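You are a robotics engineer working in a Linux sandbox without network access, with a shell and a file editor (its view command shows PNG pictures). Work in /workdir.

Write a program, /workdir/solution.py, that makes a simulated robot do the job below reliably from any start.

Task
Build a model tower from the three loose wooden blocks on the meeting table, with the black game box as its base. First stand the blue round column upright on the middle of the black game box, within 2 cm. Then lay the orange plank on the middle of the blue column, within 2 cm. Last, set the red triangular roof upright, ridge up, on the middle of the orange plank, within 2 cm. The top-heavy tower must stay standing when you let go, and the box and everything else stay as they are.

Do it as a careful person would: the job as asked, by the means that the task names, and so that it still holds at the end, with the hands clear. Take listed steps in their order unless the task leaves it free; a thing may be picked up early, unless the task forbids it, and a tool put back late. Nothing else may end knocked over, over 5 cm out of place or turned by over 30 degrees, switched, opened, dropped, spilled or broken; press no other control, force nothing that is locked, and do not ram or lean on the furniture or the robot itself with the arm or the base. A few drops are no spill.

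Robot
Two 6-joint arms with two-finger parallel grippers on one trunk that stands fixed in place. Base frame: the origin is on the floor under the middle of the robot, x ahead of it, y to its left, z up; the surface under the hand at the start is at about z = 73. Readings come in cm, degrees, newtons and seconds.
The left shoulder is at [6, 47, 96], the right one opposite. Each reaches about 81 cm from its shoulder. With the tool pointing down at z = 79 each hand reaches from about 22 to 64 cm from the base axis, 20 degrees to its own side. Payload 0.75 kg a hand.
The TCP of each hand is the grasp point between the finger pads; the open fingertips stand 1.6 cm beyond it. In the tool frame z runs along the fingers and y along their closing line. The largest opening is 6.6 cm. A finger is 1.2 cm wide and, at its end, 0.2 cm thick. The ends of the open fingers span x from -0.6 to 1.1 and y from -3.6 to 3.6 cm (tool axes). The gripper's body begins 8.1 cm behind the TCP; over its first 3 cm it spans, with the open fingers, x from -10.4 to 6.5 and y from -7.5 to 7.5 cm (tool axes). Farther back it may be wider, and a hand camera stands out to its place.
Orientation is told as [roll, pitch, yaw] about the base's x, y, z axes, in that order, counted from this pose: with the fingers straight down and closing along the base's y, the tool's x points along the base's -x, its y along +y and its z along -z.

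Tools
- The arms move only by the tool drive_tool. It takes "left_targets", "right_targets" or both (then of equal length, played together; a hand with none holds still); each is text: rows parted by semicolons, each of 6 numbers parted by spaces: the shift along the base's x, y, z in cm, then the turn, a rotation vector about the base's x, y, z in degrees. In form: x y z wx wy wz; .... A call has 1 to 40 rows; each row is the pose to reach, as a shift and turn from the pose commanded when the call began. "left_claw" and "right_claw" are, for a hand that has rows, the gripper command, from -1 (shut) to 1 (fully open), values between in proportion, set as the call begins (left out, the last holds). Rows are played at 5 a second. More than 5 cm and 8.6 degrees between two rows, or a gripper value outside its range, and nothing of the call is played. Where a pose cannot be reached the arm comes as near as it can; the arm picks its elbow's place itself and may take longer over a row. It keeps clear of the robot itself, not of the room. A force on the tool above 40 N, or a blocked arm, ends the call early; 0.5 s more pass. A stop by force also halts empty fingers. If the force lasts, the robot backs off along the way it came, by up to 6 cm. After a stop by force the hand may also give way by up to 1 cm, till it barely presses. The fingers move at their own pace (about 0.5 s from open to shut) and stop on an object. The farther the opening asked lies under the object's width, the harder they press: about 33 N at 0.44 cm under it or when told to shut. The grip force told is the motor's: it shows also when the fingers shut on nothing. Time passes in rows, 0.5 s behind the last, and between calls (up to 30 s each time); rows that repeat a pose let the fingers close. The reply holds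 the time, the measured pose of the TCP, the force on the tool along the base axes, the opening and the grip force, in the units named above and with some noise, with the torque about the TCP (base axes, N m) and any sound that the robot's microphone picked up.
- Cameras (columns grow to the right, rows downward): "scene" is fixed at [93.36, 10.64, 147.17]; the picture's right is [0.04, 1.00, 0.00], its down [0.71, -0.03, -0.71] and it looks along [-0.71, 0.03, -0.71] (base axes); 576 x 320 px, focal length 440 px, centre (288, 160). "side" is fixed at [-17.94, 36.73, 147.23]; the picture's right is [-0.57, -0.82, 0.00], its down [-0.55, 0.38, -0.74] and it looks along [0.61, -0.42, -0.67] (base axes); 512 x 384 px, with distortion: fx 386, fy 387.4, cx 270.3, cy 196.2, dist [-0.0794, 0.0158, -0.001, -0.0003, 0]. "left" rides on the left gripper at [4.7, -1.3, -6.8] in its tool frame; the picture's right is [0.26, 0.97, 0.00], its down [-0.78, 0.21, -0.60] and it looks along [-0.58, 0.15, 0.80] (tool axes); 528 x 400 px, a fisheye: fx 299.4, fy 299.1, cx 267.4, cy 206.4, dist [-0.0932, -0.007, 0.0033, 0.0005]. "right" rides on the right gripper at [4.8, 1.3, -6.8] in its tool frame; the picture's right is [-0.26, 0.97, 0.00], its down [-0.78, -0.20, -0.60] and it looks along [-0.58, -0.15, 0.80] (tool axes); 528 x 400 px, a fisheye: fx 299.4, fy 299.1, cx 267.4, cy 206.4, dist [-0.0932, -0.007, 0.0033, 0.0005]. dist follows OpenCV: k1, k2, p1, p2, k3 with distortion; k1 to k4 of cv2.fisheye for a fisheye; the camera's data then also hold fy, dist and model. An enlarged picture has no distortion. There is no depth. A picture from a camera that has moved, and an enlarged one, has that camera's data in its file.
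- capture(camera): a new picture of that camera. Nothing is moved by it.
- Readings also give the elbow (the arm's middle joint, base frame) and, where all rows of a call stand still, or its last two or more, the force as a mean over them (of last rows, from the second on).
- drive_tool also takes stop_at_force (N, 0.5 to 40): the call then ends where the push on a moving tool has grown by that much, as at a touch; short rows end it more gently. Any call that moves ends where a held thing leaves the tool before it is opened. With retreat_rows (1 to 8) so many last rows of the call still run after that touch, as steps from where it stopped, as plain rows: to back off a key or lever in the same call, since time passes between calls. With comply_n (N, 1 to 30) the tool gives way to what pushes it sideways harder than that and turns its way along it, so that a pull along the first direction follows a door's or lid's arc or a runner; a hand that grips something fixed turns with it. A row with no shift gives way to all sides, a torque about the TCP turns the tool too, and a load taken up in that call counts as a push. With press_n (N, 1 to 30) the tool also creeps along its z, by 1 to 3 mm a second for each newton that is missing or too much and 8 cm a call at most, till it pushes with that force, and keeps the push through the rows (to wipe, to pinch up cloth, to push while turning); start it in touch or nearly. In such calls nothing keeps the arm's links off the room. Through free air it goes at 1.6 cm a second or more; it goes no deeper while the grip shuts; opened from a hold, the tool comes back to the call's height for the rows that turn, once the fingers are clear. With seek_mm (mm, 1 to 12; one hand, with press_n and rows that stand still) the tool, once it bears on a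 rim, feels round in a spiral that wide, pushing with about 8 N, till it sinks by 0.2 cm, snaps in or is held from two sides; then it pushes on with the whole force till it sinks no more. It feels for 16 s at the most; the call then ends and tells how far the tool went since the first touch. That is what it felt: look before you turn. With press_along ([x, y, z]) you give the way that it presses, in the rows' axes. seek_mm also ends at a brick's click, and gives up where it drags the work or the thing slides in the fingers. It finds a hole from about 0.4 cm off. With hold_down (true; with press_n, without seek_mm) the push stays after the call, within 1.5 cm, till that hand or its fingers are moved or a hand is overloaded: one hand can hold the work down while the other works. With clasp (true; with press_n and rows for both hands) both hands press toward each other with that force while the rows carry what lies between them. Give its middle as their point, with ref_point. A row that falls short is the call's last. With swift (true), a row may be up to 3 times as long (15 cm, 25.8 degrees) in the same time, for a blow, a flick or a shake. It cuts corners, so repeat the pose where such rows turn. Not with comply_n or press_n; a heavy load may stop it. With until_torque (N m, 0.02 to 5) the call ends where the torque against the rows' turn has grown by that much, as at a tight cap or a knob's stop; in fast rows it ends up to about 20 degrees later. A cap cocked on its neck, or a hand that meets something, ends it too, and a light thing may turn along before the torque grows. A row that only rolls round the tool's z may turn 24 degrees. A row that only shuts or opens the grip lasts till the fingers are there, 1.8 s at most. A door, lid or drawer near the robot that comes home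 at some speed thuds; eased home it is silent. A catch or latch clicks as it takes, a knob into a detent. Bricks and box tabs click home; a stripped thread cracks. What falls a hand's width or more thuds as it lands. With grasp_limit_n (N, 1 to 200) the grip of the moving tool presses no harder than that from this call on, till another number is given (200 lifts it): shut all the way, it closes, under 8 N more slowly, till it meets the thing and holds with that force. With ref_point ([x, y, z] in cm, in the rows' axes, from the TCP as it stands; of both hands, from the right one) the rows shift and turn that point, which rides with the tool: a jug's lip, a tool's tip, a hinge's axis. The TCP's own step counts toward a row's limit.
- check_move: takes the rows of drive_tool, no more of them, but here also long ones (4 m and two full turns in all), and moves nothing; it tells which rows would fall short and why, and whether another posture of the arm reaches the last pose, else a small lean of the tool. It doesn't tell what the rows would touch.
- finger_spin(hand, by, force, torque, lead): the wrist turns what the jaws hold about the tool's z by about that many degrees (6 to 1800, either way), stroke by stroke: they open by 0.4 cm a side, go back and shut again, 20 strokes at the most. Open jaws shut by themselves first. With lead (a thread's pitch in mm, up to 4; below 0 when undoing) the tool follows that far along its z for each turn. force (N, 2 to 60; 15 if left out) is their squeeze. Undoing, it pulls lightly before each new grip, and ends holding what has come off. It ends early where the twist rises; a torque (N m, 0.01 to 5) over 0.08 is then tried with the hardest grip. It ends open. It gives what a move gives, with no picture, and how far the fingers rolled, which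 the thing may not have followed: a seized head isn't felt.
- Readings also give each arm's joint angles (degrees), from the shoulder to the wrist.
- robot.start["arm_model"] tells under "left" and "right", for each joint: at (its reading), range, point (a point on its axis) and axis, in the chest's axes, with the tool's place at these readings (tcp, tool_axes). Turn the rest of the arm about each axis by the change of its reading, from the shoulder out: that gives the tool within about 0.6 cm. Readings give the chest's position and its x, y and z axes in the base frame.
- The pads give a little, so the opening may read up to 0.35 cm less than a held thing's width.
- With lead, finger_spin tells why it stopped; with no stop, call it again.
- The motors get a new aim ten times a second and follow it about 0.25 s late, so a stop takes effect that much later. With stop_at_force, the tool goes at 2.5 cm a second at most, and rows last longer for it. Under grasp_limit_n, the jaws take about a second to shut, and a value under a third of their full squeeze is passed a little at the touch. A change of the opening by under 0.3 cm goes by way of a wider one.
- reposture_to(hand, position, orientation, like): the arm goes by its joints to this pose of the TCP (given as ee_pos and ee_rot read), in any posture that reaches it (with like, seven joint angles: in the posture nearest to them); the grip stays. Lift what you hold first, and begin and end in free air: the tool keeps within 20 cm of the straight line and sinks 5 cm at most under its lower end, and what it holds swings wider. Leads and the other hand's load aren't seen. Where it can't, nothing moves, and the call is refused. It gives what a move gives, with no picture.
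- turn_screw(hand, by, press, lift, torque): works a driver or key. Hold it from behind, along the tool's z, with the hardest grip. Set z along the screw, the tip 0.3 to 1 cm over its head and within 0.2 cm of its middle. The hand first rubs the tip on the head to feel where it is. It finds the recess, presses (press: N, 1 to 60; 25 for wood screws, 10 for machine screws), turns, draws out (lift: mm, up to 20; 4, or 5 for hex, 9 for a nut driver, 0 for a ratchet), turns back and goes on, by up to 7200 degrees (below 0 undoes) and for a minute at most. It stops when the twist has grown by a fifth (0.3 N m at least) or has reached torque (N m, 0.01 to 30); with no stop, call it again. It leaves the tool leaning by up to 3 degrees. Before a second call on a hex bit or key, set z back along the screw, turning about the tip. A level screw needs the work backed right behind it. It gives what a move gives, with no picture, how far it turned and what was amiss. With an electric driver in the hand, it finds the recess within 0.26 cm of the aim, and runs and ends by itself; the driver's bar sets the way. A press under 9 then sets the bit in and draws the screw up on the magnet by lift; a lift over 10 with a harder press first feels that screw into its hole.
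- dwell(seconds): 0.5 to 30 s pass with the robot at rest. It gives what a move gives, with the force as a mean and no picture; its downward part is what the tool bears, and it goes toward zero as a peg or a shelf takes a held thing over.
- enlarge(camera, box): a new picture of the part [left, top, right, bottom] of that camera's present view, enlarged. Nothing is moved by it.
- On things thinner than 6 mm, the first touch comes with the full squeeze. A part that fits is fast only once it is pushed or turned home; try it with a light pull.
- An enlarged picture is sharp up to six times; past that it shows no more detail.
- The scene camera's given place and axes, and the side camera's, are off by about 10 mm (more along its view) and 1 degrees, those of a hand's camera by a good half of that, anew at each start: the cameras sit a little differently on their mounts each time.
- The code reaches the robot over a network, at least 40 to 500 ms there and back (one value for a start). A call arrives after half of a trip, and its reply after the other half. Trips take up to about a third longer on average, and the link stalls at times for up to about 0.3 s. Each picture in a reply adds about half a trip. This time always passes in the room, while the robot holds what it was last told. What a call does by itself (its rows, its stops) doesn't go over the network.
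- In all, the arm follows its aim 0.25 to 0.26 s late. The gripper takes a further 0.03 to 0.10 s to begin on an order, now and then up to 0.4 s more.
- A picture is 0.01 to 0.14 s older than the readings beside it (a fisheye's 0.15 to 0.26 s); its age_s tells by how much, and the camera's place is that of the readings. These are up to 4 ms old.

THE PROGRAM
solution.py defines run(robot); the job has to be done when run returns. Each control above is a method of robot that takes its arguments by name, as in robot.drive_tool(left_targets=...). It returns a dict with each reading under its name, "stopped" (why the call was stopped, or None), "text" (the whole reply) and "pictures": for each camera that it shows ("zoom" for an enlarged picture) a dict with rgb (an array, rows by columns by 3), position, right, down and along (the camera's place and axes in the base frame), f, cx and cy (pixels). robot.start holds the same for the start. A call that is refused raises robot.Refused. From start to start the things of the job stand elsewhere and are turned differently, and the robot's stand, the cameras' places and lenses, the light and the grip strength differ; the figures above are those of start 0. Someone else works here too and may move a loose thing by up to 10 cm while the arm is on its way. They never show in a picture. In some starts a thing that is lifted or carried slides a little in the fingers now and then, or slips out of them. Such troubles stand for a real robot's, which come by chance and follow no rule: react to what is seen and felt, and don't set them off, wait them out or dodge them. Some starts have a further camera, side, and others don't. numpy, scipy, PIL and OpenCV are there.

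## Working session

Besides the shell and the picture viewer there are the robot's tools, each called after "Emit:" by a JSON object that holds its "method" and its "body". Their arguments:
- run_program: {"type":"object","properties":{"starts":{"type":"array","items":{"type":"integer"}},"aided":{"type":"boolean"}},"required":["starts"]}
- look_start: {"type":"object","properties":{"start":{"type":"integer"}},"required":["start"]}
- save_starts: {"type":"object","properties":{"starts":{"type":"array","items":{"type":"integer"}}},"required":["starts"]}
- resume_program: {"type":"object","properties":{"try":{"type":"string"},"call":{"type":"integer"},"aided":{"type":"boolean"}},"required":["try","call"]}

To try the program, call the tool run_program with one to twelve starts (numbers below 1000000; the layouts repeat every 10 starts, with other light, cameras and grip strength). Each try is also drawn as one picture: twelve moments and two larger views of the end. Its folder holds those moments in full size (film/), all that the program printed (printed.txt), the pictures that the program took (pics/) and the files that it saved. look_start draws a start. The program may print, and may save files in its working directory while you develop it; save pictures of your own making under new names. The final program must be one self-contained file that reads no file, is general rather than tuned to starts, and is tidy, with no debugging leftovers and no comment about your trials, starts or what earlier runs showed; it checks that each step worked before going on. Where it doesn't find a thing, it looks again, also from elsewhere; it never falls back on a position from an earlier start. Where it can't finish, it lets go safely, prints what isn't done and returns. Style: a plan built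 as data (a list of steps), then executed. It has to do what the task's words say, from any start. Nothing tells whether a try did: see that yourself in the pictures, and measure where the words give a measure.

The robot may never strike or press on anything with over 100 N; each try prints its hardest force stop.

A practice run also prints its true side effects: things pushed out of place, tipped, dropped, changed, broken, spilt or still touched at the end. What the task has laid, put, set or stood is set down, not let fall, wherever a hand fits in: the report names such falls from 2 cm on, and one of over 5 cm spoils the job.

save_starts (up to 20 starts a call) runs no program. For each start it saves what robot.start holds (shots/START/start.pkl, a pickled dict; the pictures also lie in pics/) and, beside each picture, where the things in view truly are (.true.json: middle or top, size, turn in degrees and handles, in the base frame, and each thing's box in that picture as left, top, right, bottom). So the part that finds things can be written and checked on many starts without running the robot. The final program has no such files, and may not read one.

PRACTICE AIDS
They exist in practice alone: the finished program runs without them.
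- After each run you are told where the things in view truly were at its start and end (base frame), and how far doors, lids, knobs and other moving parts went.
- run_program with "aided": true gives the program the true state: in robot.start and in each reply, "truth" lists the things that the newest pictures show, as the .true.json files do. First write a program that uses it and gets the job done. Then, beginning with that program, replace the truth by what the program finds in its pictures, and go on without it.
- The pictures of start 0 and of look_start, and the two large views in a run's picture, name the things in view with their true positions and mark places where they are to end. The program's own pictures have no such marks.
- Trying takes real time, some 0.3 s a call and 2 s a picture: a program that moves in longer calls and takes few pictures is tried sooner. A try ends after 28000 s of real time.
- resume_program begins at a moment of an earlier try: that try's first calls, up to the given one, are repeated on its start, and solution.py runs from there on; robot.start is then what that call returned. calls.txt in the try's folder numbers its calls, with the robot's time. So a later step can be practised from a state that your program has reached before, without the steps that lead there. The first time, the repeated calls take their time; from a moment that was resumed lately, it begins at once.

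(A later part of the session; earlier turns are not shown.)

```bash
cd /workdir; cat src/p7*.py
```

```text
# ---------------------------------------------------------------- choosing grips and paths

UNFIT = 100.0                           # the cost of anything that can't be done
RELAY_COST = 4.0                        # of putting a block down on the way and gripping it anew
AWKWARD = 16.0                          # the cost beyond which a block is rather swung round first
HOVER = 4.0                             # how high over its place a block is first held
# how open fingers may stand round a block with flat sides: askew, or shifted toward one side
STANCES = [(skew, 0) for skew in (0, -12, 12, -22, 22, -32, 32)] + [(0, -0.7), (0, 0.7)]
# in the plank's frame: where a finger pushes on its end, and the point about which it then turns
SWING = np.array([[-4.6, -0.8, 1.35], [3.1, 10.2, 0.0]])


def excess(value, fine, limit, weight):
    """A cost that grows from nothing at `fine` to `weight` at `limit`, past which it is unfit."""
    share = np.maximum((value - fine) / (limit - fine), 0)
    return weight * share ** 2 + UNFIT * (share > 1)


@dataclass
class Leg:
    """One stage of a block's way to the tower."""
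    deed: str                   # to "carry" it, to "swing" it or to "tip over" it
    hand: Hand
    block: Block
    grip: np.ndarray            # the tool in the block's frame as the deed begins
    spot: np.ndarray            # a pose on the table to bring it into, if any
    cost: float
    stroke: np.ndarray = None   # the shifts through which a finger pushes it


class Planner:
    """Weighs poses of a hand by the arm's reach and by their distance from things."""

    def __init__(self, hands, poses, room):
        self.hands, self.poses, self.room = hands, poses, room
        self.unrest = 0.0               # chance in the costs, so that what has failed is tried otherwise
        self.dice = np.random.default_rng(0)
        self.bumps = []                 # poses in which a hand was stopped

    def cost(self, hand, tools, aside=None, most_danger=np.inf):
        """The cost of each pose of the tool. `aside` is a block that the fingers are meant to reach."""
        stretch, (roll, pitch, twist, lift), forearm = posture(hand.shoulder, tools)
        cost = (excess(stretch, 53.5, MOST_STRETCH, 4.3) + excess(stretch, 58.3, MOST_STRETCH, 6)
                + excess(stretch, 32, 26, 2) + excess(lift, 15, 9.2, 5) + excess(abs(roll), 45, 100, 2)
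                + excess(pitch, 30, 14, 2) + excess(pitch, 105, 120, 2) + excess(abs(twist), 40, 168, 0.8))
        chosen = cost < UNFIT
        tools = tools[chosen]
        fingers, body = apply(tools, OPEN_FINGERS), apply(tools, HAND_BODY)
        room, gap = self.gap(body, aside), self.gap(fingers, aside)
        extra = excess(room, 3.5, 0.8, 2) + excess(gap, 1.3, 0.1, 4) + excess(gap, 0.6, 0.1, 17)
        for bump in self.bumps:
            extra += excess(norm(body - apply(bump, HAND_BODY)).max(-1), 9, -1, 10)
        danger = self.room.danger_at(np.concatenate([fingers[..., ::5, :], body], -2)).max(-1)
        extra += 12 * danger ** 1.5 + UNFIT * (danger > most_danger)
        extra += 3 * self.room.danger_at(forearm[chosen]).max(-1) ** 1.5
        cost[chosen] += extra
        return cost

    def gap(self, points, aside=None):
        """How near a set of points comes to the table or to any known thing but `aside`."""
        gap = points[..., 2].min(-1) - TABLE_Z + 0.5        # the fingertips may just reach the table
        for block, frame in self.poses.items():
            if block is not aside:
                gap = np.minimum(gap, block.gap(frame, points).min(-1))
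        return gap

    def approach_cost(self, hand, tools, block, putting):
        """The cost of taking a block at each pose of the tool, or of putting it down there."""
        cost = np.full(tools.shape[:-2], 3 * UNFIT)
        lean = tilt_of(-tools[..., :3, 2])
        possible = (lean < 56) & (abs(tools[..., 2, 1]) < 0.2)
        tools = tools[possible]
        stages = [tools, tools @ STAND_OFF] + [moved(tools, HOVER * UP)] * putting
        costs = np.array([self.cost(hand, stage, block, 0.85) for stage in stages])
        cost[possible] = 0.6 * costs[0] + 0.4 * costs.max(0) + 0.6 * (lean[possible] / 45) ** 4
        return cost

    def places(self, block, base):
        """The poses of a block on the middle of its base, and the cost of each."""
        middle = apply(self.poses[base], [0, 0, base.height])
        yaws = np.arange(0, 360, 10.0)
        frames = pose(middle, rot(np.outer(yaws + bearing(self.poses[base][:3, 0]), UP)))
        cost = 1.0 * np.sin(np.radians(yaws)) ** 2 * (base is PLANK)
        return (frames @ block.flips[:, None]).reshape(-1, 4, 4), np.tile(cost, len(block.flips))

    @staticmethod
    def grips(block):
        """Grips across the block's width at every lean, and their costs; square and central is best."""
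        stances, leans = STANCES[:1] if block.round else STANCES, np.arange(-180, 180, 7.5)
        grips, costs = [], []
        for (along, height), (skew, shift), lean in product(block.pinches, stances, leans):
            if skew == shift == 0 or abs(lean) < 56:
                slant = np.sin(np.radians(2 * lean))        # leaning fingers need more room
                pinch = [along, shift + 0.6 * slant * np.sin(np.radians(skew)), height + 0.2 * abs(slant)]
                grips.append(hand_pose(pinch, skew, lean))
                costs.append(0.8 * along + 0.4 * (skew != 0) + abs(skew) / 9 + 2.5 * abs(shift))
        return np.array(grips), np.array(costs)

    def next_leg(self, block, base):
        """The best next thing to do with a block to get it onto its base; with no base, out of the way."""
        legs = self._nudges(block) if block.on_side(self.poses[block]) else self._carries(block, base)
        if block is PLANK and all(leg.cost > AWKWARD for leg in legs):
            legs += self._swings(block)
        if not any(leg.cost < UNFIT for leg in legs):
            raise Trouble(f"neither hand can get at the {block.name} and take it to its place")
        return min(legs, key=lambda leg: leg.cost)

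    def holds_good(self, leg, planned):
        """Whether a leg still suits its block, which it was planned for in that pose."""
        frames = np.array([planned, self.poses[leg.block]])
        change = step_between(*frames)
        before, now = self.gap(apply(frames @ leg.grip, OPEN_FINGERS), leg.block)
        return norm(change[:3]) < 2.5 and norm(change[3:]) < 15 and now > min(0.35, before - 0.15)

    def _carries(self, block, base):
        """The carry to the tower; and those to spots of the table, if that may make the rest much easier."""
        grips, grip_cost = self.grips(block)
        takes = self._takes(block, self.poses[block], grips) + grip_cost
        legs, puts = [], np.zeros((len(self.hands), len(grips)))
        if base:
            frames, frame_cost = self.places(block, base)
            puts = np.array([self.approach_cost(hand, frames[:, None] @ grips, block, True)
                             for hand in self.hands])
            puts = (puts + frame_cost[:, None]).min(1) + 1.5 * abs(apply(grips, PINCH)[:, 0])
            legs.append(self._leg("carry", block, grips, takes + puts[:, None]))
        if takes.min() < UNFIT and all(leg.cost > RELAY_COST + 1 for leg in legs):
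            for spot, tilts in self._table_poses(block):
                level = self._costs(block, spot, grips, True).min(1)
                onward = (level + grip_cost + puts).min() + RELAY_COST
                legs.append(self._leg("carry", block, grips, takes + level[:, None] + onward, spot))
                for tilt in tilts:
                    tilted = block.tilted(spot, tilt)
                    there = self._costs(block, tilted, grips, True).min(1) + abs(tilt) / 10
                    legs.append(self._leg("carry", block, grips, takes + there[:, None] + onward, tilted))
                    puts = np.minimum(puts, there + onward)
        return legs

    def _swings(self, block):
        """The ways to turn a flat block so that it can be gripped: an open finger pushes one end round."""
        frame, (grips, grip_cost) = self.poses[block], self.grips(block)
        stances = list(product((25, 35, 50), (1, -1), (0, 15, 30, 38, 45, 52)))
        legs = []
        for end, sense, angle in product((0, 180), (-1, 1), (24, 32, 40)) if frame[2, 2] > 0.9 else ():
            finger, pivot = SWING * [1, sense, 1] @ rot(end * UP).T
            turns = pose(pivot, rot(np.outer(range(-4, angle + 1, 4), sense * UP))) @ pose(-pivot)
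            way, points = frame @ turns[1:], apply(turns, finger)
            gap = min(other.gap(there, apply(way, block.cores)).min()
                      for other, there in self.poses.items() if other is not block)
            if gap > 0 and self.room.on_table(apply(way[-1], block.corners)).all():
                stroke = (points - points[0]) @ frame[:3, :3].T
                touches = np.array([pose(points[0], rot((end - sense * slant) * UP))
                                    @ hand_pose([FULLY_OPEN / 2, 0, 0], 90 * sense * flip, lean * flip)
                                    for slant, flip, lean in stances])
                tools = np.array([moved(frame @ touches, shift) for shift in stroke[::2]])
                costs = np.array([self.approach_cost(hand, tools, block, False) for hand in self.hands])
                costs = costs.max(1) + [slant < 30 for slant, *_ in stances] + excess(gap, 3, 0, 2)
                costs += (self._takes(block, way[-1], grips) + grip_cost).min() + RELAY_COST
                leg = self._leg("swing", block, touches, costs[:, None], way[-1])
                legs.append(replace(leg, stroke=stroke))
        return legs

    def _nudges(self, block):
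        """Where an open finger stands ready to push a block that lies on its side over onto its foot."""
        beside = pose([0, 1.2, block.height + 0.8 - FULLY_OPEN / 2], rot([-90, 0, 0]))
        grips = beside @ [hand_pose(np.zeros(3), *turn) for turn in product((0, 180), range(-45, 46, 15))]
        return [self._leg("tip over", block, grips, self._costs(block, self.poses[block], grips, False))]

    def _costs(self, block, frame, grips, putting):
        """The costs by hand, by pose that looks like this one, and by grip."""
        tools = block.alike(frame)[:, None] @ grips
        return np.array([self.approach_cost(hand, tools, block, putting) for hand in self.hands])

    def _takes(self, block, frame, grips):
        """The same for taking a block, which also needs room to turn as the fingers square it."""
        pivots, skews = apply(grips, PINCH) * [1, 0, 0], bearing(grips[:, :3, 1]) - 90
        squared = block.alike(frame)[:, None] @ pose(pivots, rot(np.outer(skews, UP))) @ pose(-pivots)
        gap = self.gap(apply(squared, block.corners), block)
        return self._costs(block, frame, grips, False) + excess(gap, 0, -3, 40)

    def _leg(self, deed, block, grips, costs, spot=None):
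        costs = self._stirred(costs)
        side, source, choice = np.unravel_index(np.argmin(costs), costs.shape)
        grip = block.alike(np.eye(4))[source] @ grips[choice]
        return Leg(deed, self.hands[side], block, grip, spot, costs.min())

    def _table_poses(self, block):
        """Poses to put a block down in on the way, each with the tilts from which it may settle into it.

        A tumbled block may have to be turned farther than a wrist allows in one go.
        """
        frame = self.poses[block]
        spots = self.room.spots({other: there for other, there in self.poses.items() if other is not block})
        reach = np.max([norm(spots - hand.shoulder) for hand in self.hands], 0)
        spots = spots[np.argsort(reach + 0.3 * norm(spots - frame[:3, 3]))[:60]]
        yaws = [0] if block.round else range(0, 180, 30)
        if abs(frame[2, 2]) > 0.9:
            return [(block.resting(0, spot, yaw), []) for spot in spots[::2] for yaw in yaws]
        tilts = [] if block.round else [-60, -40, 40, 60]
        return [(block.resting(rest, spot, yaw), [] if rest else tilts)
                for rest in (0, 1) for spot in spots[::6] for yaw in (range(0, 360, 45) if rest else yaws)]

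    def aside(self, block, near):
        """Steady poses for a block that is only to be put down on the table, and the cost of each."""
        choices = product(range(len(block.rests)), self.room.spots(self.poses)[::3], range(0, 360, 30))
        frames = np.array([block.resting(*choice) for choice in choices]).reshape(-1, 4, 4)
        frames = frames[apply(frames, block.middle)[:, 2] < TABLE_Z + 3]
        cost = 0.05 * norm(frames[:, :2, 3] - near[:2]) + 5.0 * (frames[:, 2, 2] < 0.9)
        return (frames @ block.flips[:, None]).reshape(-1, 4, 4), np.tile(cost, len(block.flips))

    def best_place(self, hand, frames, frame_cost=0.0):
        """Of the poses for the block in the hand, the handiest; None if none can be reached."""
        tools = frames @ inverse(hand.hold)
        yaw = wrap(bearing(tools[:, :3, 1]) - bearing(hand.pose[:3, 1]))
        cost = self.approach_cost(hand, tools, hand.load, True) + frame_cost + 0.3 * abs(yaw) / 180
        return frames[np.argmin(self._stirred(cost))] if np.any(cost < UNFIT) else None

    def vantage(self, hand, base, tool):
        """A pose beside this one from which the hand's camera sees a base past the held block."""
        side = unit(tool[:3, 1] * [1, 1, 0])
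        stands = np.array([moved(tool, across * side + ahead * np.cross(side, UP))
                           for across in (-9, -6, 6, 9) for ahead in (-3, 0, 3, 6)])
        view, shown = copy(hand.last_view), []
        for view.carrier in stands:
            shown.append(base.looks(view, self.poses[base])[0])
        way = norm(stands[:, :3, 3] - hand.pose[:3, 3])
        return stands[np.argmin(self._stirred(self.cost(hand, stands) - 4 * np.array(shown) + 0.03 * way))]

    def _stirred(self, cost):
        return cost + self.unrest * self.dice.random(cost.shape)

    def route(self, hand, goal):
        """The best path to a pose: up or back, across at some height, straight or in a bow, and down."""
        start, shares = hand.pose, np.linspace(0, 1, 25)
        side = np.cross(UP, unit(goal[:3, 3] - start[:3, 3]))
        heights = np.arange(min(apply(start, PINCH)[2], apply(goal, PINCH)[2]), 104, 2.5)
        paths = []
        for back, spin, anchor in product((0, 6), (0, 360, -360), (PINCH, WRIST)):
            direct = blend(start @ pose(-back * UP), goal, shares, anchor, spin)
            if abs(np.diff(posture(hand.shoulder, direct)[1][2])).max() > 180:
                continue
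            for bow, height in product((0, -7, 7, -14, 14), heights if len(heights) else [0]):
                across = direct.copy()
                across[:, :3, 3] += bow * np.outer(np.sin(np.pi * shares), side)
                across[:, 2, 3] += np.maximum(0, height - apply(across, PINCH)[:, 2])
                across = within_reach(hand.shoulder, across, MOST_STRETCH - 1.5)
                paths.append(np.concatenate([blend(start, direct[0], [0, 0.5]),
                                             blend(direct[0], across[0], [0, 0.33, 0.67]),
                                             across, blend(across[-1], goal, [0.33, 0.67, 1])]))
        if not paths:
            raise Trouble(f"the {hand.side} wrist can't turn that far")
        paths = np.array(paths)
        cost = self.cost(hand, paths)
        front = apply(paths, [PINCH + [0, 3.5, 0.5], PINCH + [0, -3.5, 0.5]])
        if hand.load:
            front = apply(paths @ hand.hold, hand.load.cores[::len(hand.load.cores) // 30])
            cost += 12 * self.room.danger_at(front).max(-1) ** 1.5
        cost += excess(self.gap(front), 3.5, -0.5, 8)
        travelled = np.cumsum(norm(np.diff(apply(paths, [PINCH, WRIST]), axis=1)).mean(-1), -1)
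        steps = np.diff(travelled, prepend=0)
        set_out = np.logical_or.accumulate(cost[:, 1:] < UNFIT, -1) & (travelled > 3) | (travelled > 10)
        amid = set_out & (travelled < travelled[:, -1:] - 3)
        total = 0.04 * np.sum((cost[:, 1:] + 0.6) * steps, -1) + 0.3 * np.max(cost[:, 1:] * amid, -1)
        best = np.argmin(total)
        if np.max(cost[best, 1:] * amid[best]) >= UNFIT:
            raise Trouble(f"there is no free path for the {hand.side} hand")
        return paths[best]
```

```bash
cd /workdir; cat src/p8*.py
```

```text
# ---------------------------------------------------------------- looking

CAMERA_SLACK = (0.7, 0.7, 0.7, 0.6, 0.6, 0.6)       # of a fixed camera's told place
FIT_SLACK = (0.15, 0.15, 0.15, 0.5, 0.5, 0.5)       # between fits of different things in one picture
HOLD_SLACK = np.array([0.8, 0.3, 0.8, 4.0, 15.0, 10.0])
# how a held block may have slid ahead and down, and swung between the fingers; the plainest first
SLIPS = sorted(product((0, -0.9, 0.9), (0, 0.9, 1.8, 2.7, -0.9), (0, -20, 20, -40, 40)), key=np.count_nonzero)


class Scene:
    """What is known of the things on the table, and the ways to look at them."""

    def __init__(self, robot, hands):
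        self.robot, self.hands = robot, hands
        self.poses = {PLATE: np.eye(4)}     # of all that is known and in no hand
        self.room = Room()
        self.cameras = {name: (told_pose(picture), doubt_of(CAMERA_SLACK))
                        for name, picture in robot.start["pictures"].items() if name not in ("left", "right")}
        self.clues = {block: Clues() for block in LOOSE}

    def survey(self, pictures=None):
        """Looks for the box and the blocks with all cameras."""
        views = self._fixed_views(pictures)
        for hand in self.hands:
            picture = pictures[hand.side] if pictures else hand.capture()
            if len(hand.mounts) < 3 and hand.opening > FULLY_OPEN - 0.2:
                hand.calibrate(picture)
            views[hand.side] = hand.view(picture, self.poses)
        self._locate_box(views)
        if BOX not in self.poses:
            return
        for hand in self.hands:
            hand.learn(views[hand.side])
        steady = [copy(view) for view in views.values()]
        for view in steady:
            view.doubt = doubt_of(FIRM)
        for block in reversed(LOOSE):
            if not any(hand.load is block for hand in self.hands) and not self.bears_load(block):
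                believed = self.poses.pop(block, None)
                tops = [self.top_of(base) for base in (COLUMN, PLANK) if base in self.poses]
                frame = find_block(steady, block, self.poses[BOX], tops, believed, self.clues[block])
                if frame is not None:
                    self.poses[block] = frame
        for view in views.values():
            self.room.add(view)

    def look(self, hand):
        """A view of a hand's camera, which also tells how the hand lies and how it holds its load."""
        picture = hand.capture()
        if hand.load:
            self._find_load(hand, picture)
        view = hand.view(picture, self.poses)
        in_view = len(LID.edges(view, self.poses[BOX], 3).points)
        aligned = align(view, self.poses[BOX]) if in_view >= 30 else None
        if aligned is None and in_view >= 80:
            aligned = self._locate_box({**self._fixed_views(), hand.side: view})[hand.side]
        hand.learn(aligned or view)
        return aligned or view

    def inspect(self, hand, block):
        """Takes a close look at a block, and says whether it lies about where it was believed to."""
        view = self.look(hand)
        view.doubt = view.doubt + doubt_of(FIT_SLACK)
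        believed = self.poses[block]
        sighting = sight(view, block, [believed], 0.7)
        if sighting.credit < 0.7:
            turns = [0] if block.stands_round(believed) else [0, -12, 12, -24, 24]
            wider = sight(view, block, [moved(believed, [0, 0, 0, 0, 0, turn]) for turn in turns], 2.8)
            sighting = max(sighting, wider, key=lambda each: each.credit)
        if sighting.credit < 0.45:
            return False
        self.poses[block], self.clues[block].last_place = sighting.pose, sighting.pose[:3, 3]
        hand.learn(sighting.view)
        return True

    def top_of(self, block):
        """The middle of a block's top."""
        frame = self.poses[block]
        return np.r_[apply(frame, block.middle)[:2], apply(frame, block.corners)[:, 2].max()]

    def offset(self, block, base):
        """How far a block stands from the middle of a base; infinite unless it is upright on it."""
        if block not in self.poses or base not in self.poses:
            return np.inf
        miss = self.poses[block][:3, 3] - self.top_of(base)
        upright = tilt_of(self.poses[block][:3, 2]) < 10 and abs(miss[2]) < 0.5
        return norm(miss[:2]) if upright else np.inf

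    def bears_load(self, block):
        return any(self.offset(other, block) < 3 for other in LOOSE)

    def _fixed_views(self, pictures=None):
        views = {name: View((pictures or self.robot.capture(camera=name)["pictures"])[name], *camera)
                 for name, camera in self.cameras.items()}
        for view in views.values():
            view.screens = self.poses
        return views

    def _locate_box(self, views):
        """Takes the box to be where the surest views show it, and corrects the views' places by it."""
        believed = self.poses.get(BOX)
        lids = {name: lid for name, view in views.items() if (lid := find_lid(view, believed))}
        if lids:
            first = next(iter(lids.values())).pose
            weights = [1 / np.trace(lid.doubt[:2, :2]) for lid in lids.values()]
            steps = [step_between(first, lid.pose) for lid in lids.values()]
            seen, margin = moved(first, np.average(steps, 0, weights)), 0.7 + 4 / np.sqrt(sum(weights))
            if believed is None:
                self.poses[BOX] = seen
            elif norm(apply(seen, BOX.corners) - apply(believed, BOX.corners)).max() > margin:
                print("The box has been moved.")
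                for block, frame in self.poses.items():
                    if block is not PLATE and frame[2, 3] > LID_Z - 0.5:
                        self.poses[block] = seen @ inverse(believed) @ frame
        for name, view in views.items() if BOX in self.poses else ():
            lid = lids.get(name)
            start = self.poses[BOX] @ inverse(lid.pose) @ lid.view.carrier if lid else None
            views[name] = align(view, self.poses[BOX], start) or view
        self.cameras = {name: (views[name].carrier, views[name].doubt) for name in self.cameras}
        return views

    def _find_load(self, hand, picture):
        """Fits the held block, which may have slid or swung between the fingers."""
        block, view = hand.load, View(picture, np.eye(4), mount=hand.mount)
        Fingers(hand.opening).cover(view)
        view.screens = {BOX: inverse(hand.pose) @ self.poses[BOX]}
        believed = hand.hold @ pose(block.middle)

        def merit(result):
            change = step_between(believed, result.pose)
            surprise = min(12, 8 * norm(change[:3]) + 0.5 * norm(change[3:]))
            return 100 * result.found / (result.sought + 20) - surprise

        best = fit(view, Centred(block), believed, HOLD_SLACK / 8, narrowing(8))
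        down = -hand.pose[2, :3] * [1, 0, 1]
        for ahead, drop, swing in SLIPS:
            slide = ahead * np.cross([0, 1, 0], down) + drop * down
            start = pose(PINCH + slide, rot([0, swing, 0])) @ pose(-PINCH) @ believed
            best = max(best, fit(view, Centred(block), start, HOLD_SLACK, narrowing(30, 6)), key=merit)
            if best.support > 0.85:
                break
        if best.support < 0.4:
            raise Trouble(f"the {block.name} can't be made out between the fingers")
        hand.hold = best.pose @ pose(-block.middle)


class Centred:
    """A block with its frame in its middle."""

    def __init__(self, block):
        self.block = block

    def edges(self, view, frame, reach):
        return self.block.edges(view, frame @ pose(-self.block.middle), reach)


# ---------------------------------------------------------------- the job

@dataclass(frozen=True)
class Step:
    text: str
    block: Block
    base: Block


PLAN = [Step("stand the blue column on the middle of the black game box", COLUMN, BOX),
        Step("lay the orange plank on the middle of the blue column", PLANK, COLUMN),
        Step("set the red roof, ridge up, on the middle of the orange plank", ROOF, PLANK)]
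MOST_ACTIONS = 100
# where a hand looks from when a thing isn't found: fingertips, facing and lean, as for the left hand
LOOKOUTS = [((33, 20, 99), -25, 0), ((33, 14, 97), -70, -25),
            ((36, 26, 99), 15, -15), ((42, 14, 97), -20, 20)]


class Builder:
    """Carries out the steps of a plan."""

    def __init__(self, robot, plan):
        self.plan = plan
        self.hands = [Hand(robot, "left"), Hand(robot, "right")]
        self.scene = Scene(robot, self.hands)
        self.poses = self.scene.poses
        self.planner = Planner(self.hands, self.poses, self.scene.room)
        self.setbacks = 0                   # troubles since the last grip
        self.look_due = False               # whether all has to be looked over before the next grip
        self.scene.survey(robot.start["pictures"])

    def work(self):
        """Acts till all steps are seen to be done, or till it is of no more use."""
        troubles = Counter()
        for _ in range(MOST_ACTIONS):
            steps = self.open_steps()
            if not steps and not self.look_due:
                return
            try:
                self.act(steps[0] if steps else None)
            except Trouble as trouble:
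                print(f"Trouble: {trouble}.")
                kind = str(trouble).split(":")[0]
                troubles[kind] += 1
                if isinstance(trouble, Dropped):
                    self.scene.clues[trouble.block].last_place = trouble.place
                if isinstance(trouble, Blocked):
                    self.planner.bumps.append(trouble.tool)
                if troubles[kind] == trouble.most_repeats:
                    return
                self.setbacks, self.look_due = self.setbacks + 1, True
                self.planner.unrest = 3.0 * (troubles[kind] - 1) / trouble.most_repeats

    def finish(self):
        """Lets go safely of whatever is still held, and takes the hands away."""
        for hand in self.hands:
            with suppress(Trouble):
                self.let_go(hand)
        with suppress(Trouble):
            self.withdraw()

    def open_steps(self):
        """The steps from the first on whose block does not stand well on its base."""
        for index, step in enumerate(self.plan):
            if self.scene.offset(step.block, step.base) > (1.6 if self.scene.bears_load(step.block) else 1.0):
                return self.plan[index:]
        return []

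    def act(self, step):
        """Does the next thing toward a step: it sets a block down, looks round, or fetches a block."""
        hand = next((hand for hand in self.hands if hand.load), None)
        if hand:
            if hand.load is not step.block or self.setbacks >= 3 or not self.stack(hand, step.base):
                self.let_go(hand)
        elif self.look_due:
            self.look_round()
        elif BOX not in self.poses or step.block not in self.poses:
            self.seek(step.block if BOX in self.poses else BOX)
        elif stray := self._stray(step):
            self.fetch(stray, None)
        else:
            self.fetch(step.block, step.base)

    def look_round(self):
        self.withdraw()
        self.scene.survey()
        self.look_due = False

    def seek(self, thing):
        """Looks for a thing from ever more places."""
        for ((x, y, z), yaw, lean), hand in product(LOOKOUTS, self.hands):
            goal = hand_pose([x, y * hand.sign, z], yaw * hand.sign, lean)
            if BOX not in self.poses or self.planner.cost(hand, goal[None])[0] < 2:
                self.travel(hand, goal)
                self.scene.survey()
            if thing in self.poses:
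                return
        raise Hopeless(f"the {thing.name} is nowhere to be seen")

    def fetch(self, block, base):
        """Takes a block up for its base, or brings it into a pose from which that can be done."""
        leg = self.planner.next_leg(block, base)
        if self.reach(leg):
            {"carry": self.carry, "swing": self.swing, "tip over": self.tip_over}[leg.deed](leg)

    def reach(self, leg):
        """Brings the open fingers round a block; False if it lies so that a new plan is needed."""
        hand, block = leg.hand, leg.block
        planned = self.poses[block]
        self.travel(hand, planned @ leg.grip @ STAND_OFF)
        for turn, height in enumerate((3.0, 0.0, 0.0, 0.0)):
            found = self.scene.inspect(hand, block)
            if not found or not self.planner.holds_good(leg, planned):
                if turn:
                    hand.back_off()
                if found:
                    return False
                self.scene.clues[block].decoys.append(self.poses[block][:3, 3])
                raise Trouble(f"the {block.name} is not where it was seen")
            goal = moved(self.poses[block] @ leg.grip, height * UP)
            if not height and norm(apply(goal, PINCH) - apply(hand.pose, PINCH)) < 0.35:
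                break
            hand.ease(goal)
        return True

    def carry(self, leg):
        """Grips a block, checks by the opening and by a look that it is held, and takes it to its spot."""
        hand, block = leg.hand, leg.block
        hand.shut()
        if not block.width - 0.7 < hand.opening < 6.2:
            hand.release()
            hand.back_off()
            raise Trouble(f"the fingers did not close on the {block.name}")
        hand.take_up(block, self.poses.pop(block))
        self.setbacks = 0
        self.scene.look(hand)
        if leg.spot is not None:
            self.put_on_table(hand, block.alike(leg.spot))

    def swing(self, leg):
        """Pushes one end of a block round with the finger that is next to it, and checks that it turned."""
        hand, block = leg.hand, leg.block
        frame, self.poses[block] = self.poses[block], leg.spot
        for shift in leg.stroke[1:]:
            hand.ease(moved(frame @ leg.grip, shift), tries=0)
        hand.back_off()
        self.look_round()
        if block in self.poses and abs(self.poses[block][:3, 0] @ frame[:3, 1]) < 0.2:
            raise Trouble(f"the {block.name} did not swing round")

    def tip_over(self, leg):
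        """Pushes the top of a block with the finger that is next to it, till it settles on its foot."""
        hand, block = leg.hand, leg.block
        frame = self.poses.pop(block)
        beyond = apply(inverse(frame) @ hand.pose, PINCH)[2] - block.height / 2
        hand.follow(np.array([hand.pose, moved(hand.pose, 4.0 * np.sign(beyond) * frame[:3, 2] + 1.5 * UP)]))
        hand.back_off()
        self.look_round()
        if block in self.poses and block.on_side(self.poses[block]):
            raise Trouble(f"the {block.name} did not tip over")

    def stack(self, hand, base):
        """Sets the held block on the middle of a base; False if the hand can't get there."""
        frame = self.planner.best_place(hand, *self.planner.places(hand.load, base))
        if frame is None:
            return False
        stood = self.poses[base]
        if base is not BOX:
            self.travel(hand, self.planner.vantage(hand, base, moved(frame @ inverse(hand.hold), HOVER * UP)))
            if not self.scene.inspect(hand, base):
                self.scene.survey()
            if base not in self.poses or norm((self.poses[base] - stood)[:3, 3]) > 0.5 + hand.play:
                raise Trouble(f"the {base.name} is no longer where it was put")
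            self.poses[base] = stood
        self.put(hand, base, inverse(stood) @ frame)
        self.planner.unrest = 0.0
        self.look_due |= not self.open_steps()
        return True

    def put_on_table(self, hand, frames, frame_cost=0.0):
        frame = self.planner.best_place(hand, frames, frame_cost)
        if frame is None:
            raise Trouble(f"there is no place to put the {hand.load.name} down")
        self.put(hand, PLATE, frame)

    def let_go(self, hand):
        """Puts a hand's load on a free spot of the table; failing that, on whatever is under it."""
        if hand.load:
            with suppress(Trouble):
                self.put_on_table(hand, *self.planner.aside(hand.load, hand.pose[:3, 3]))
        if hand.load:
            self.look_due = True
            gap = apply(hand.pose @ hand.hold, hand.load.corners)[:, 2].min() - TABLE_Z
            if not hand.touch_down(gap, 3.2):
                hand.follow(np.array([hand.pose, moved(hand.pose, 2 * HOVER * UP)]))
                raise Trouble(f"there is nothing under the {hand.load.name}")
            hand.release()
            hand.back_off()

    def put(self, hand, base, place):
        """Sets the held block down in a pose that is given in the frame of a base, and checks on it."""
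        block = hand.load
        self.travel(hand, moved(self.poses[base] @ place @ inverse(hand.hold), HOVER * UP))
        gap = self._steer(hand, base, place)
        if gap is None or not hand.touch_down(gap):
            hand.follow(np.array([hand.pose, moved(hand.pose, HOVER * UP)]))
            raise Trouble(f"the {block.name} could not be brought onto its place")
        landed, level = hand.pose @ hand.hold, apply(self.poses[base] @ place, block.corners)[:, 2].min()
        self.poses[block] = block.settled(landed, level)
        hand.release()
        hand.back_off()
        self.look_due |= not self.scene.inspect(hand, block)

    def _steer(self, hand, base, place):
        """Brings the held block close over its place, and tells the gap left; None if that fails."""
        block = hand.load
        for turn in range(7):
            self.scene.look(hand)
            frame, now = self.poses[base] @ place, hand.pose @ hand.hold
            miss = norm((apply(frame, block.middle) - apply(now, block.middle))[:2])
            gap = apply(now, block.corners)[:, 2].min() - apply(frame, block.corners)[:, 2].min()
            tilt = tilt_of(now[:3, :3] @ frame[2, :3])
            unsure = turn == 0 and base is not PLATE and hand.play > 0.55 + 0.1 * self.setbacks
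            if unsure or miss > 3 or tilt > 15 or (gap < 0.2 and miss > 0.6):
                return None
            if gap < 0.9 and (gap < 0.2 or miss < 0.25 + 0.05 * turn and tilt < 2 + 0.5 * turn):
                return gap
            height = 1.5 if gap > 2.2 or miss > 1 or tilt > 6 else min(gap, 0.6)
            hand.ease(moved(frame @ inverse(hand.hold), height * UP))
        return None

    def _stray(self, step):
        """The topmost of the blocks of later steps that lie in the way of the tower."""
        later = [each.block for each in self.plan[self.plan.index(step) + 1:] if each.block in self.poses]
        strays = [block for block in later if norm(self.poses[block][:2, 3] - self.poses[BOX][:2, 3]) < 8
                  or self.scene.offset(block, step.block) < 3]
        return max(strays, key=lambda block: self.scene.top_of(block)[2], default=None)

    def travel(self, hand, goal):
        for other in self.hands:
            if other is not hand:
                self.park(other)
        hand.follow(self.planner.route(hand, goal))

    def park(self, hand):
        if not hand.parked and not hand.load:
            if hand.opening < FULLY_OPEN - 0.3:
                hand.release()
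            stands = np.array([hand_pose([25, y * hand.sign, 101], -55 * hand.sign, 0) for y in (38, 34, 30)])
            stand = stands[np.argmin(self.planner.cost(hand, stands) + [0, 0.5, 1])]
            hand.follow(self.planner.route(hand, stand))
            hand.parked = True

    def withdraw(self):
        for hand in self.hands:
            self.park(hand)


def run(robot):
    builder = Builder(robot, PLAN)
    try:
        builder.work()
    except (ArithmeticError, LookupError, ValueError) as error:
        print(f"Trouble: {error!r}.")
    builder.finish()
    for step in builder.open_steps():
        print(f"Not done: {step.text}.")
```

```bash
cd /workdir; cat src/rec.py dev.py t_fail.py t_insp.py; ls runs | tail -20
```

```text
# ================================================================ development recorder
import pickle, time, traceback, sys
np.set_printoptions(precision=2, suppress=True, linewidth=200)
LOG = []; TRUTH = {}; CLOCK = [0]; LAST = {}
NAMES = {'toy column': COLUMN, 'toy plank': PLANK, 'toy roof': ROOF, 'game box': BOX}
class Rec:
    def __init__(s, r): s._r = r; s.start = r.start; s.Refused = r.Refused
    def __getattr__(s, k):
        f = getattr(s._r, k)
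        def g(**a):
            rep = f(**a); CLOCK[0] += 1
            LOG.append(('call', k, a, rep if k == 'capture' else {n: v for n, v in rep.items() if n != 'pictures'}))
            if 'truth' in rep and k == 'capture':
                TRUTH.clear(); TRUTH.update({NAMES[t['name']]: t for t in rep['truth'] if t['name'] in NAMES and (t['name'] != 'game box' or t['size'][0] == 28)})
            if k != 'capture' and rep.get('pictures'): LAST['pics'] = LAST.get('pics', 0) + 1
            if k == 'drive_tool' and (rep.get('sound') or 'heard' in rep['text']): say('   sound', rep.get('sound'), [l for l in rep['text'].split('\n') if 'heard' in l])
            return rep
        return g
DBG = []
def say(*a): DBG.append(' '.join(map(str, ('%3d' % CLOCK[0], *a))))
_print = print
def print(*a, **k): say(*a); _print('%3d' % CLOCK[0], *a, **k)
def _desc(h, t):
    st, an, _ = posture(h.shoulder, t); yaw = bearing(t[:3, 1]) - 90; lean = np.degrees(np.arcsin(t[:3, 2] @ rot([0, 0, yaw])[:, 0]))
    return f'{apply(t, PINCH).round(1)} yaw {wrap(yaw):.0f} lean {lean:.0f} d {st:.1f} q {np.round(an)}'
def _cmp(sc, block, frame):
    if block not in TRUTH: return ''
    t = TRUTH[block]; c = apply(frame, (block.low + block.high) / 2)
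    if BOX in TRUTH:
        b = TRUTH[BOX]; c = apply(pose([*b['centre'][:2], 77], rot([0, 0, b['yaw']])) @ inverse(sc.poses[BOX]), c)
    return f"err{'' if BOX in TRUTH else '(abs)'} {c - t['centre']} tilt {tilt_of(frame[:3, 2]):.1f}/{t['tilt']}"
def wrapm(cls, name, after):
    f = getattr(cls, name)
    def g(self, *a, **k):
        r = f(self, *a, **k); after(self, r, *a, **k); return r
    setattr(cls, name, g)
_fit = fit
def fit(view, shape, *a, **k):
    r = _fit(view, shape, *a, **k); LAST.setdefault(type(shape).__name__, []).append((r.found, r.sought)); return r
_sight = sight
def sight(*a):
    r = _sight(*a); LAST.setdefault('sight', []).append(r); return r
_look = Scene.look
def look(sc, hand):
    for k in ('Lid', 'Centred', 'sight', 'Block'): LAST[k] = []
    st = dict(side=hand.side, errors=(hand.errors.values, hand.errors.covariance), mount=hand.mount, load=hand.load and hand.load.name, hold=hand.hold, poses={b.name: p for b, p in sc.poses.items()})
    try: r = _look(sc, hand)
    finally:
        st.update(reading=hand.reading, opening=hand.opening, after=hand.pose, doubt=hand.doubt, hold2=hand.hold); LOG.append(('look', st))
    e = hand.errors.step(hand.reading); roll = e[3:] @ hand.reading[:3, 2]
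    say(f'   look {hand.side[0]} lid', ' '.join('%d/%d' % x for x in LAST['Lid'][:3]) + '.' * len(LAST['Lid'][3:]), f'roll {roll:.1f} off {e[:3].round(1)} {(e[3:] - roll * hand.reading[:3, 2]).round(1)} sd {np.trace(hand.doubt[:2, :2]) ** .5:.2f}',
        f'load {[round(float(a / max(b, 1)), 2) for a, b in LAST["Centred"][:2]]} max {max(a / max(b, 1) for a, b in LAST["Centred"]):.2f} of {len(LAST["Centred"])} w {hand.opening:.2f} mid {apply(hand.hold, hand.load.middle)} ' + _cmp(sc, hand.load, hand.pose @ hand.hold) if hand.load else '')
    return r
Scene.look = look
def _insp(sc, r, hand, block):
    s = max(LAST['sight'], key=lambda s: s.credit); LOG.append(('inspect', block.name, s.pose, s.view.carrier, s.credit))
    say(f'     inspect {block.name} {r} credit {s.credit:.2f} shown {s.shown:.2f} pinch {apply(inverse(s.pose) @ hand.pose, PINCH)}', _cmp(sc, block, s.pose))
wrapm(Scene, 'inspect', _insp)
wrapm(Scene, 'survey', lambda sc, r, *a: (LOG.append(('survey', {b.name: p for b, p in sc.poses.items()}, sc.cameras, [(h.pose, h.mount, h.opening) for h in sc.hands])), say('survey', {b.name[-6:]: (p[:3, 3].round(1).tolist(), round(bearing(p[:3, 0])), round(tilt_of(p[:3, 2]))) for b, p in sc.poses.items() if b is not PLATE}, 'cpu', round(time.process_time()))))
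wrapm(Planner, 'next_leg', lambda pl, leg, *a: say(f'LEG {leg.deed} {leg.block.name} {leg.hand.side} cost {leg.cost:.1f} along {abs(apply(leg.grip, PINCH)[0]):.0f} skew {0 if leg.block.round else wrap(bearing(leg.grip[:3, 1]) - 90, 180):.0f}', _desc(leg.hand, pl.poses[leg.block] @ leg.grip), '' if leg.spot is None else f'RELAY {leg.spot[:2, 3]}'))
wrapm(Planner, 'best_place', lambda pl, f, hand, *a: say('  place', None if f is None else _desc(hand, f @ inverse(hand.hold))))
wrapm(Planner, 'vantage', lambda pl, f, hand, base, tool: say('  vantage', (f - tool)[:3, 3]))
wrapm(Planner, 'route', lambda pl, p, hand, goal: (LOG.append(('route', hand.side, p)), say(f'  route {hand.side[0]} worst {pl.cost(hand, p[3:-2]).max():.1f} top {apply(p, PINCH)[:, 2].max():.0f}')))
wrapm(Hand, 'ease', lambda h, r, goal, *a, **k: say('     eased, miss', step_between(h.pose, goal).round(2)))
wrapm(Hand, 'shut', lambda h, r: say('   shut', h.opening))
_td = Hand.touch_down
def td(h, gap, *a):
    p = h.pose; r = _td(h, gap, *a); say(f'   touch_down {r} gap {gap:.2f} moved', step_between(p, h.pose)); return r
Hand.touch_down = td
wrapm(Builder, 'put', lambda b, r, *a: say('  PUT', [round(float(b.scene.offset(s.block, s.base)), 2) for s in PLAN]))
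_run = run
def run(robot):
    LOG.append(('start', robot.start))
    try: _run(Rec(robot))
    except Exception: traceback.print_exc(file=sys.stdout)
    finally:
        say('cpu', round(time.process_time()), 'extra pics', LAST.get('pics'))
        pickle.dump(LOG, open('log.pkl', 'wb')); open('dbg.txt', 'w').write('\n'.join(DBG) + '\n')
import glob, pickle, json, sys, time
src=''.join(open(f).read() for f in sorted(glob.glob('/workdir/src/p[0-9]*.py')))
exec(compile(src,'/workdir/all_src.py','exec')); open('/workdir/all_src.py','w').write(src)
np.set_printoptions(precision=2,suppress=True,linewidth=200)
def load(n):
    s=pickle.load(open(f'/workdir/shots/{n}/start.pkl','rb')); T={}
    for f in glob.glob(f'/workdir/shots/{n}/pics/*.true.json'):
        for t in json.load(open(f))['things']:
            if t['name']=='game box' and t['size'][0]!=28: continue
            T[t['name']]=t
    return s,T
def true_lid(T):
    t=T['game box']; return pose([*t['centre'][:2],77],rot([0,0,t['yaw']]))
def grid(ims,nc,w,path='/workdir/view/a.png'):
    ims=[cv2.resize(np.clip(a,0,255).astype(np.uint8),(w,int(a.shape[0]*w/a.shape[1])),interpolation=cv2.INTER_AREA) for a in ims]
    h=max(a.shape[0] for a in ims)
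    ims=[np.pad(a,((0,h-a.shape[0]),(0,0),(0,0))) for a in ims]
    while len(ims)%nc: ims.append(ims[0]*0)
    cv2.imwrite(path,np.vstack([np.hstack(ims[i:i+nc]) for i in range(0,len(ims),nc)])[...,::-1])
BL={'toy column':COLUMN,'toy plank':PLANK,'toy roof':ROOF}
def true_block(t): return pose([*t['centre'][:2],t['foot_top_z'][0]],rot([0,0,t['yaw']]))
class FakeRobot:
    def __init__(s,st): s.start=st
NB={b.name:b for b in (*LOOSE,BOX,PLATE)}
def log_of(run): return pickle.load(open(glob.glob(f'/workdir/runs/{run}*/log.pkl')[0],'rb'))
def looks_of(run):
    """dict(call, picture, state, truth, inspect) for each look of a run"""
    out=[]; n=0; pics={}; tr=None
    for e in log_of(run):
        if e[0]=='call':
            n+=1
            if e[1]=='capture': pics.update(e[3]['pictures']); tr=e[3].get('truth')
        elif e[0]=='look': out.append(dict(call=n,pic=pics[e[1]['side']],st=e[1],truth=tr,inspect=None))
        elif e[0]=='inspect': out[-1]['inspect']=e[1:]
    return out
def view_of(L):
    st=L['st']; v=View(L['pic'],st['after'],st['doubt'],st['mount']); Fingers(st['opening']).cover(v); v.screens={NB[k]:p for k,p in st['poses'].items()}
    if st['load'] and st['hold2'] is not None: v.held=NB[st['load']],st['hold2']
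    return v
def draw(view,shapes,label='',k=2,gamma=.7):
    im=cv2.resize(255*(np.clip(view.rgb,0,255)/255)**gamma,None,fx=k,fy=k).astype(np.uint8)
    cs,_=cv2.findContours(np.uint8(view.fingers),cv2.RETR_LIST,cv2.CHAIN_APPROX_SIMPLE)
    cv2.drawContours(im,[c*k for c in cs],-1,(0,255,255),1)
    for shape,frame in shapes:
        e=shape.edges(view,frame,4); tol=np.maximum(1.5,.09*view.scale(e.points))
        for p,o,w,t in zip(view.pixels(e.points),e.offsets,e.weights,tol):
            cv2.circle(im,tuple(np.int32((p+.5)*k)),2,(0,255,0) if abs(o)<t and w>.15 else (255,255,0) if w>.15 else (255,0,255),-1)
    cv2.putText(im,label,(5,30),0,1,(255,255,0),2)
    return im

def surveys_of(run):
    """for each survey: call, views as they were after it, poses, truth"""
    out=[]; n=0; pics={}; tr={}
    for e in log_of(run):
        if e[0]=='start': pics.update(e[1]['pictures'])
        if e[0]=='call':
            n+=1
            if e[1]=='capture':
                pics.update(e[3]['pictures']); tr.update({t['name']:t for t in e[3].get('truth',[])})
        elif e[0]=='survey':
            P={NB[k]:p for k,p in e[1].items()}; views={k:View(pics[k],c[0]) for k,c in e[2].items()}
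            for side,(p,m,o) in zip(('left','right'),e[3]):
                views[side]=View(pics[side],p,mount=m); Fingers(o).cover(views[side])
            for v in views.values(): v.screens=P
            out.append(dict(call=n,views=views,poses=P,truth=dict(tr)))
    return out
from dev import *
ims=[]
for run in ('040_start2/','040_start22','040_start152'):
    k=0
    for L in looks_of(run.rstrip('/')+('/../040_start2' if run.endswith('/') else '')):
        if L['inspect'] and L['inspect'][3]<.48 and k<2:
            k+=1; st=L['st']; v=view_of(L); name,p,car,old=L['inspect']; b=NB[name]; bel=st['poses'][name]
            v.doubt=v.doubt+doubt_of(FIT_SLACK); s=sight(v,b,[bel],.7)
            f=fit(v,b,bel,(.7,.7,1e-3,1e-3,1e-3,1e-3),narrowing(.7*v.scale(apply(bel,b.middle))))
            print(run,L['call'],old,s.credit,'support',f.support,f.found,f.sought,'looks',np.array(b.looks(f.view,f.pose)),(f.pose-bel)[:3,3])
            ims.append(draw(f.view,[(b,f.pose)],f'{run[4:]} {L["call"]} {old:.2f}'))
grid(ims,3,640)
from dev import *
part=int(sys.argv[1]); runs=[d.split('/')[-2] for d in sorted(glob.glob('/workdir/runs/01[03]*/log.pkl'))][part::2]
NAMES={'blue column':'toy column','orange plank':'toy plank','red roof':'toy roof'}
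cr=[]; al=[]
for run in runs:
    for L in looks_of(run):
        st=L['st']; v=view_of(L)
        if L['inspect']:
            name,p,car,old=L['inspect']; b=NB[name]; v.doubt=v.doubt+doubt_of(FIT_SLACK); bel=st['poses'][name]
            s=sight(v,b,[bel],.7)
            if s.credit<.7: s=max(s,sight(v,b,[moved(bel,[0,0,0,0,0,t]) for t in ([0] if b.stands_round(bel) else [0,-12,12,-24,24])],2.8),key=lambda e:e.credit)
            d=norm((inverse(s.view.carrier)@s.pose-inverse(car)@p)[:3,3]); cr.append((old,s.credit))
            if s.credit<.6 or old<.6 or d>.3: print(run,L['call'],name,'old %.2f new %.2f shift %.2f'%(old,s.credit,d))
print('mean',np.mean(cr,0),len(cr))
033_start160
033_start161
033_start162
033_start163
033_start164
033_start165
033_start166
033_start167
033_start168
033_start169
034_start167
035_start167
036_start167
037_start167
038_start167
039_start167
040_start142
040_start152
040_start2
040_start22
```

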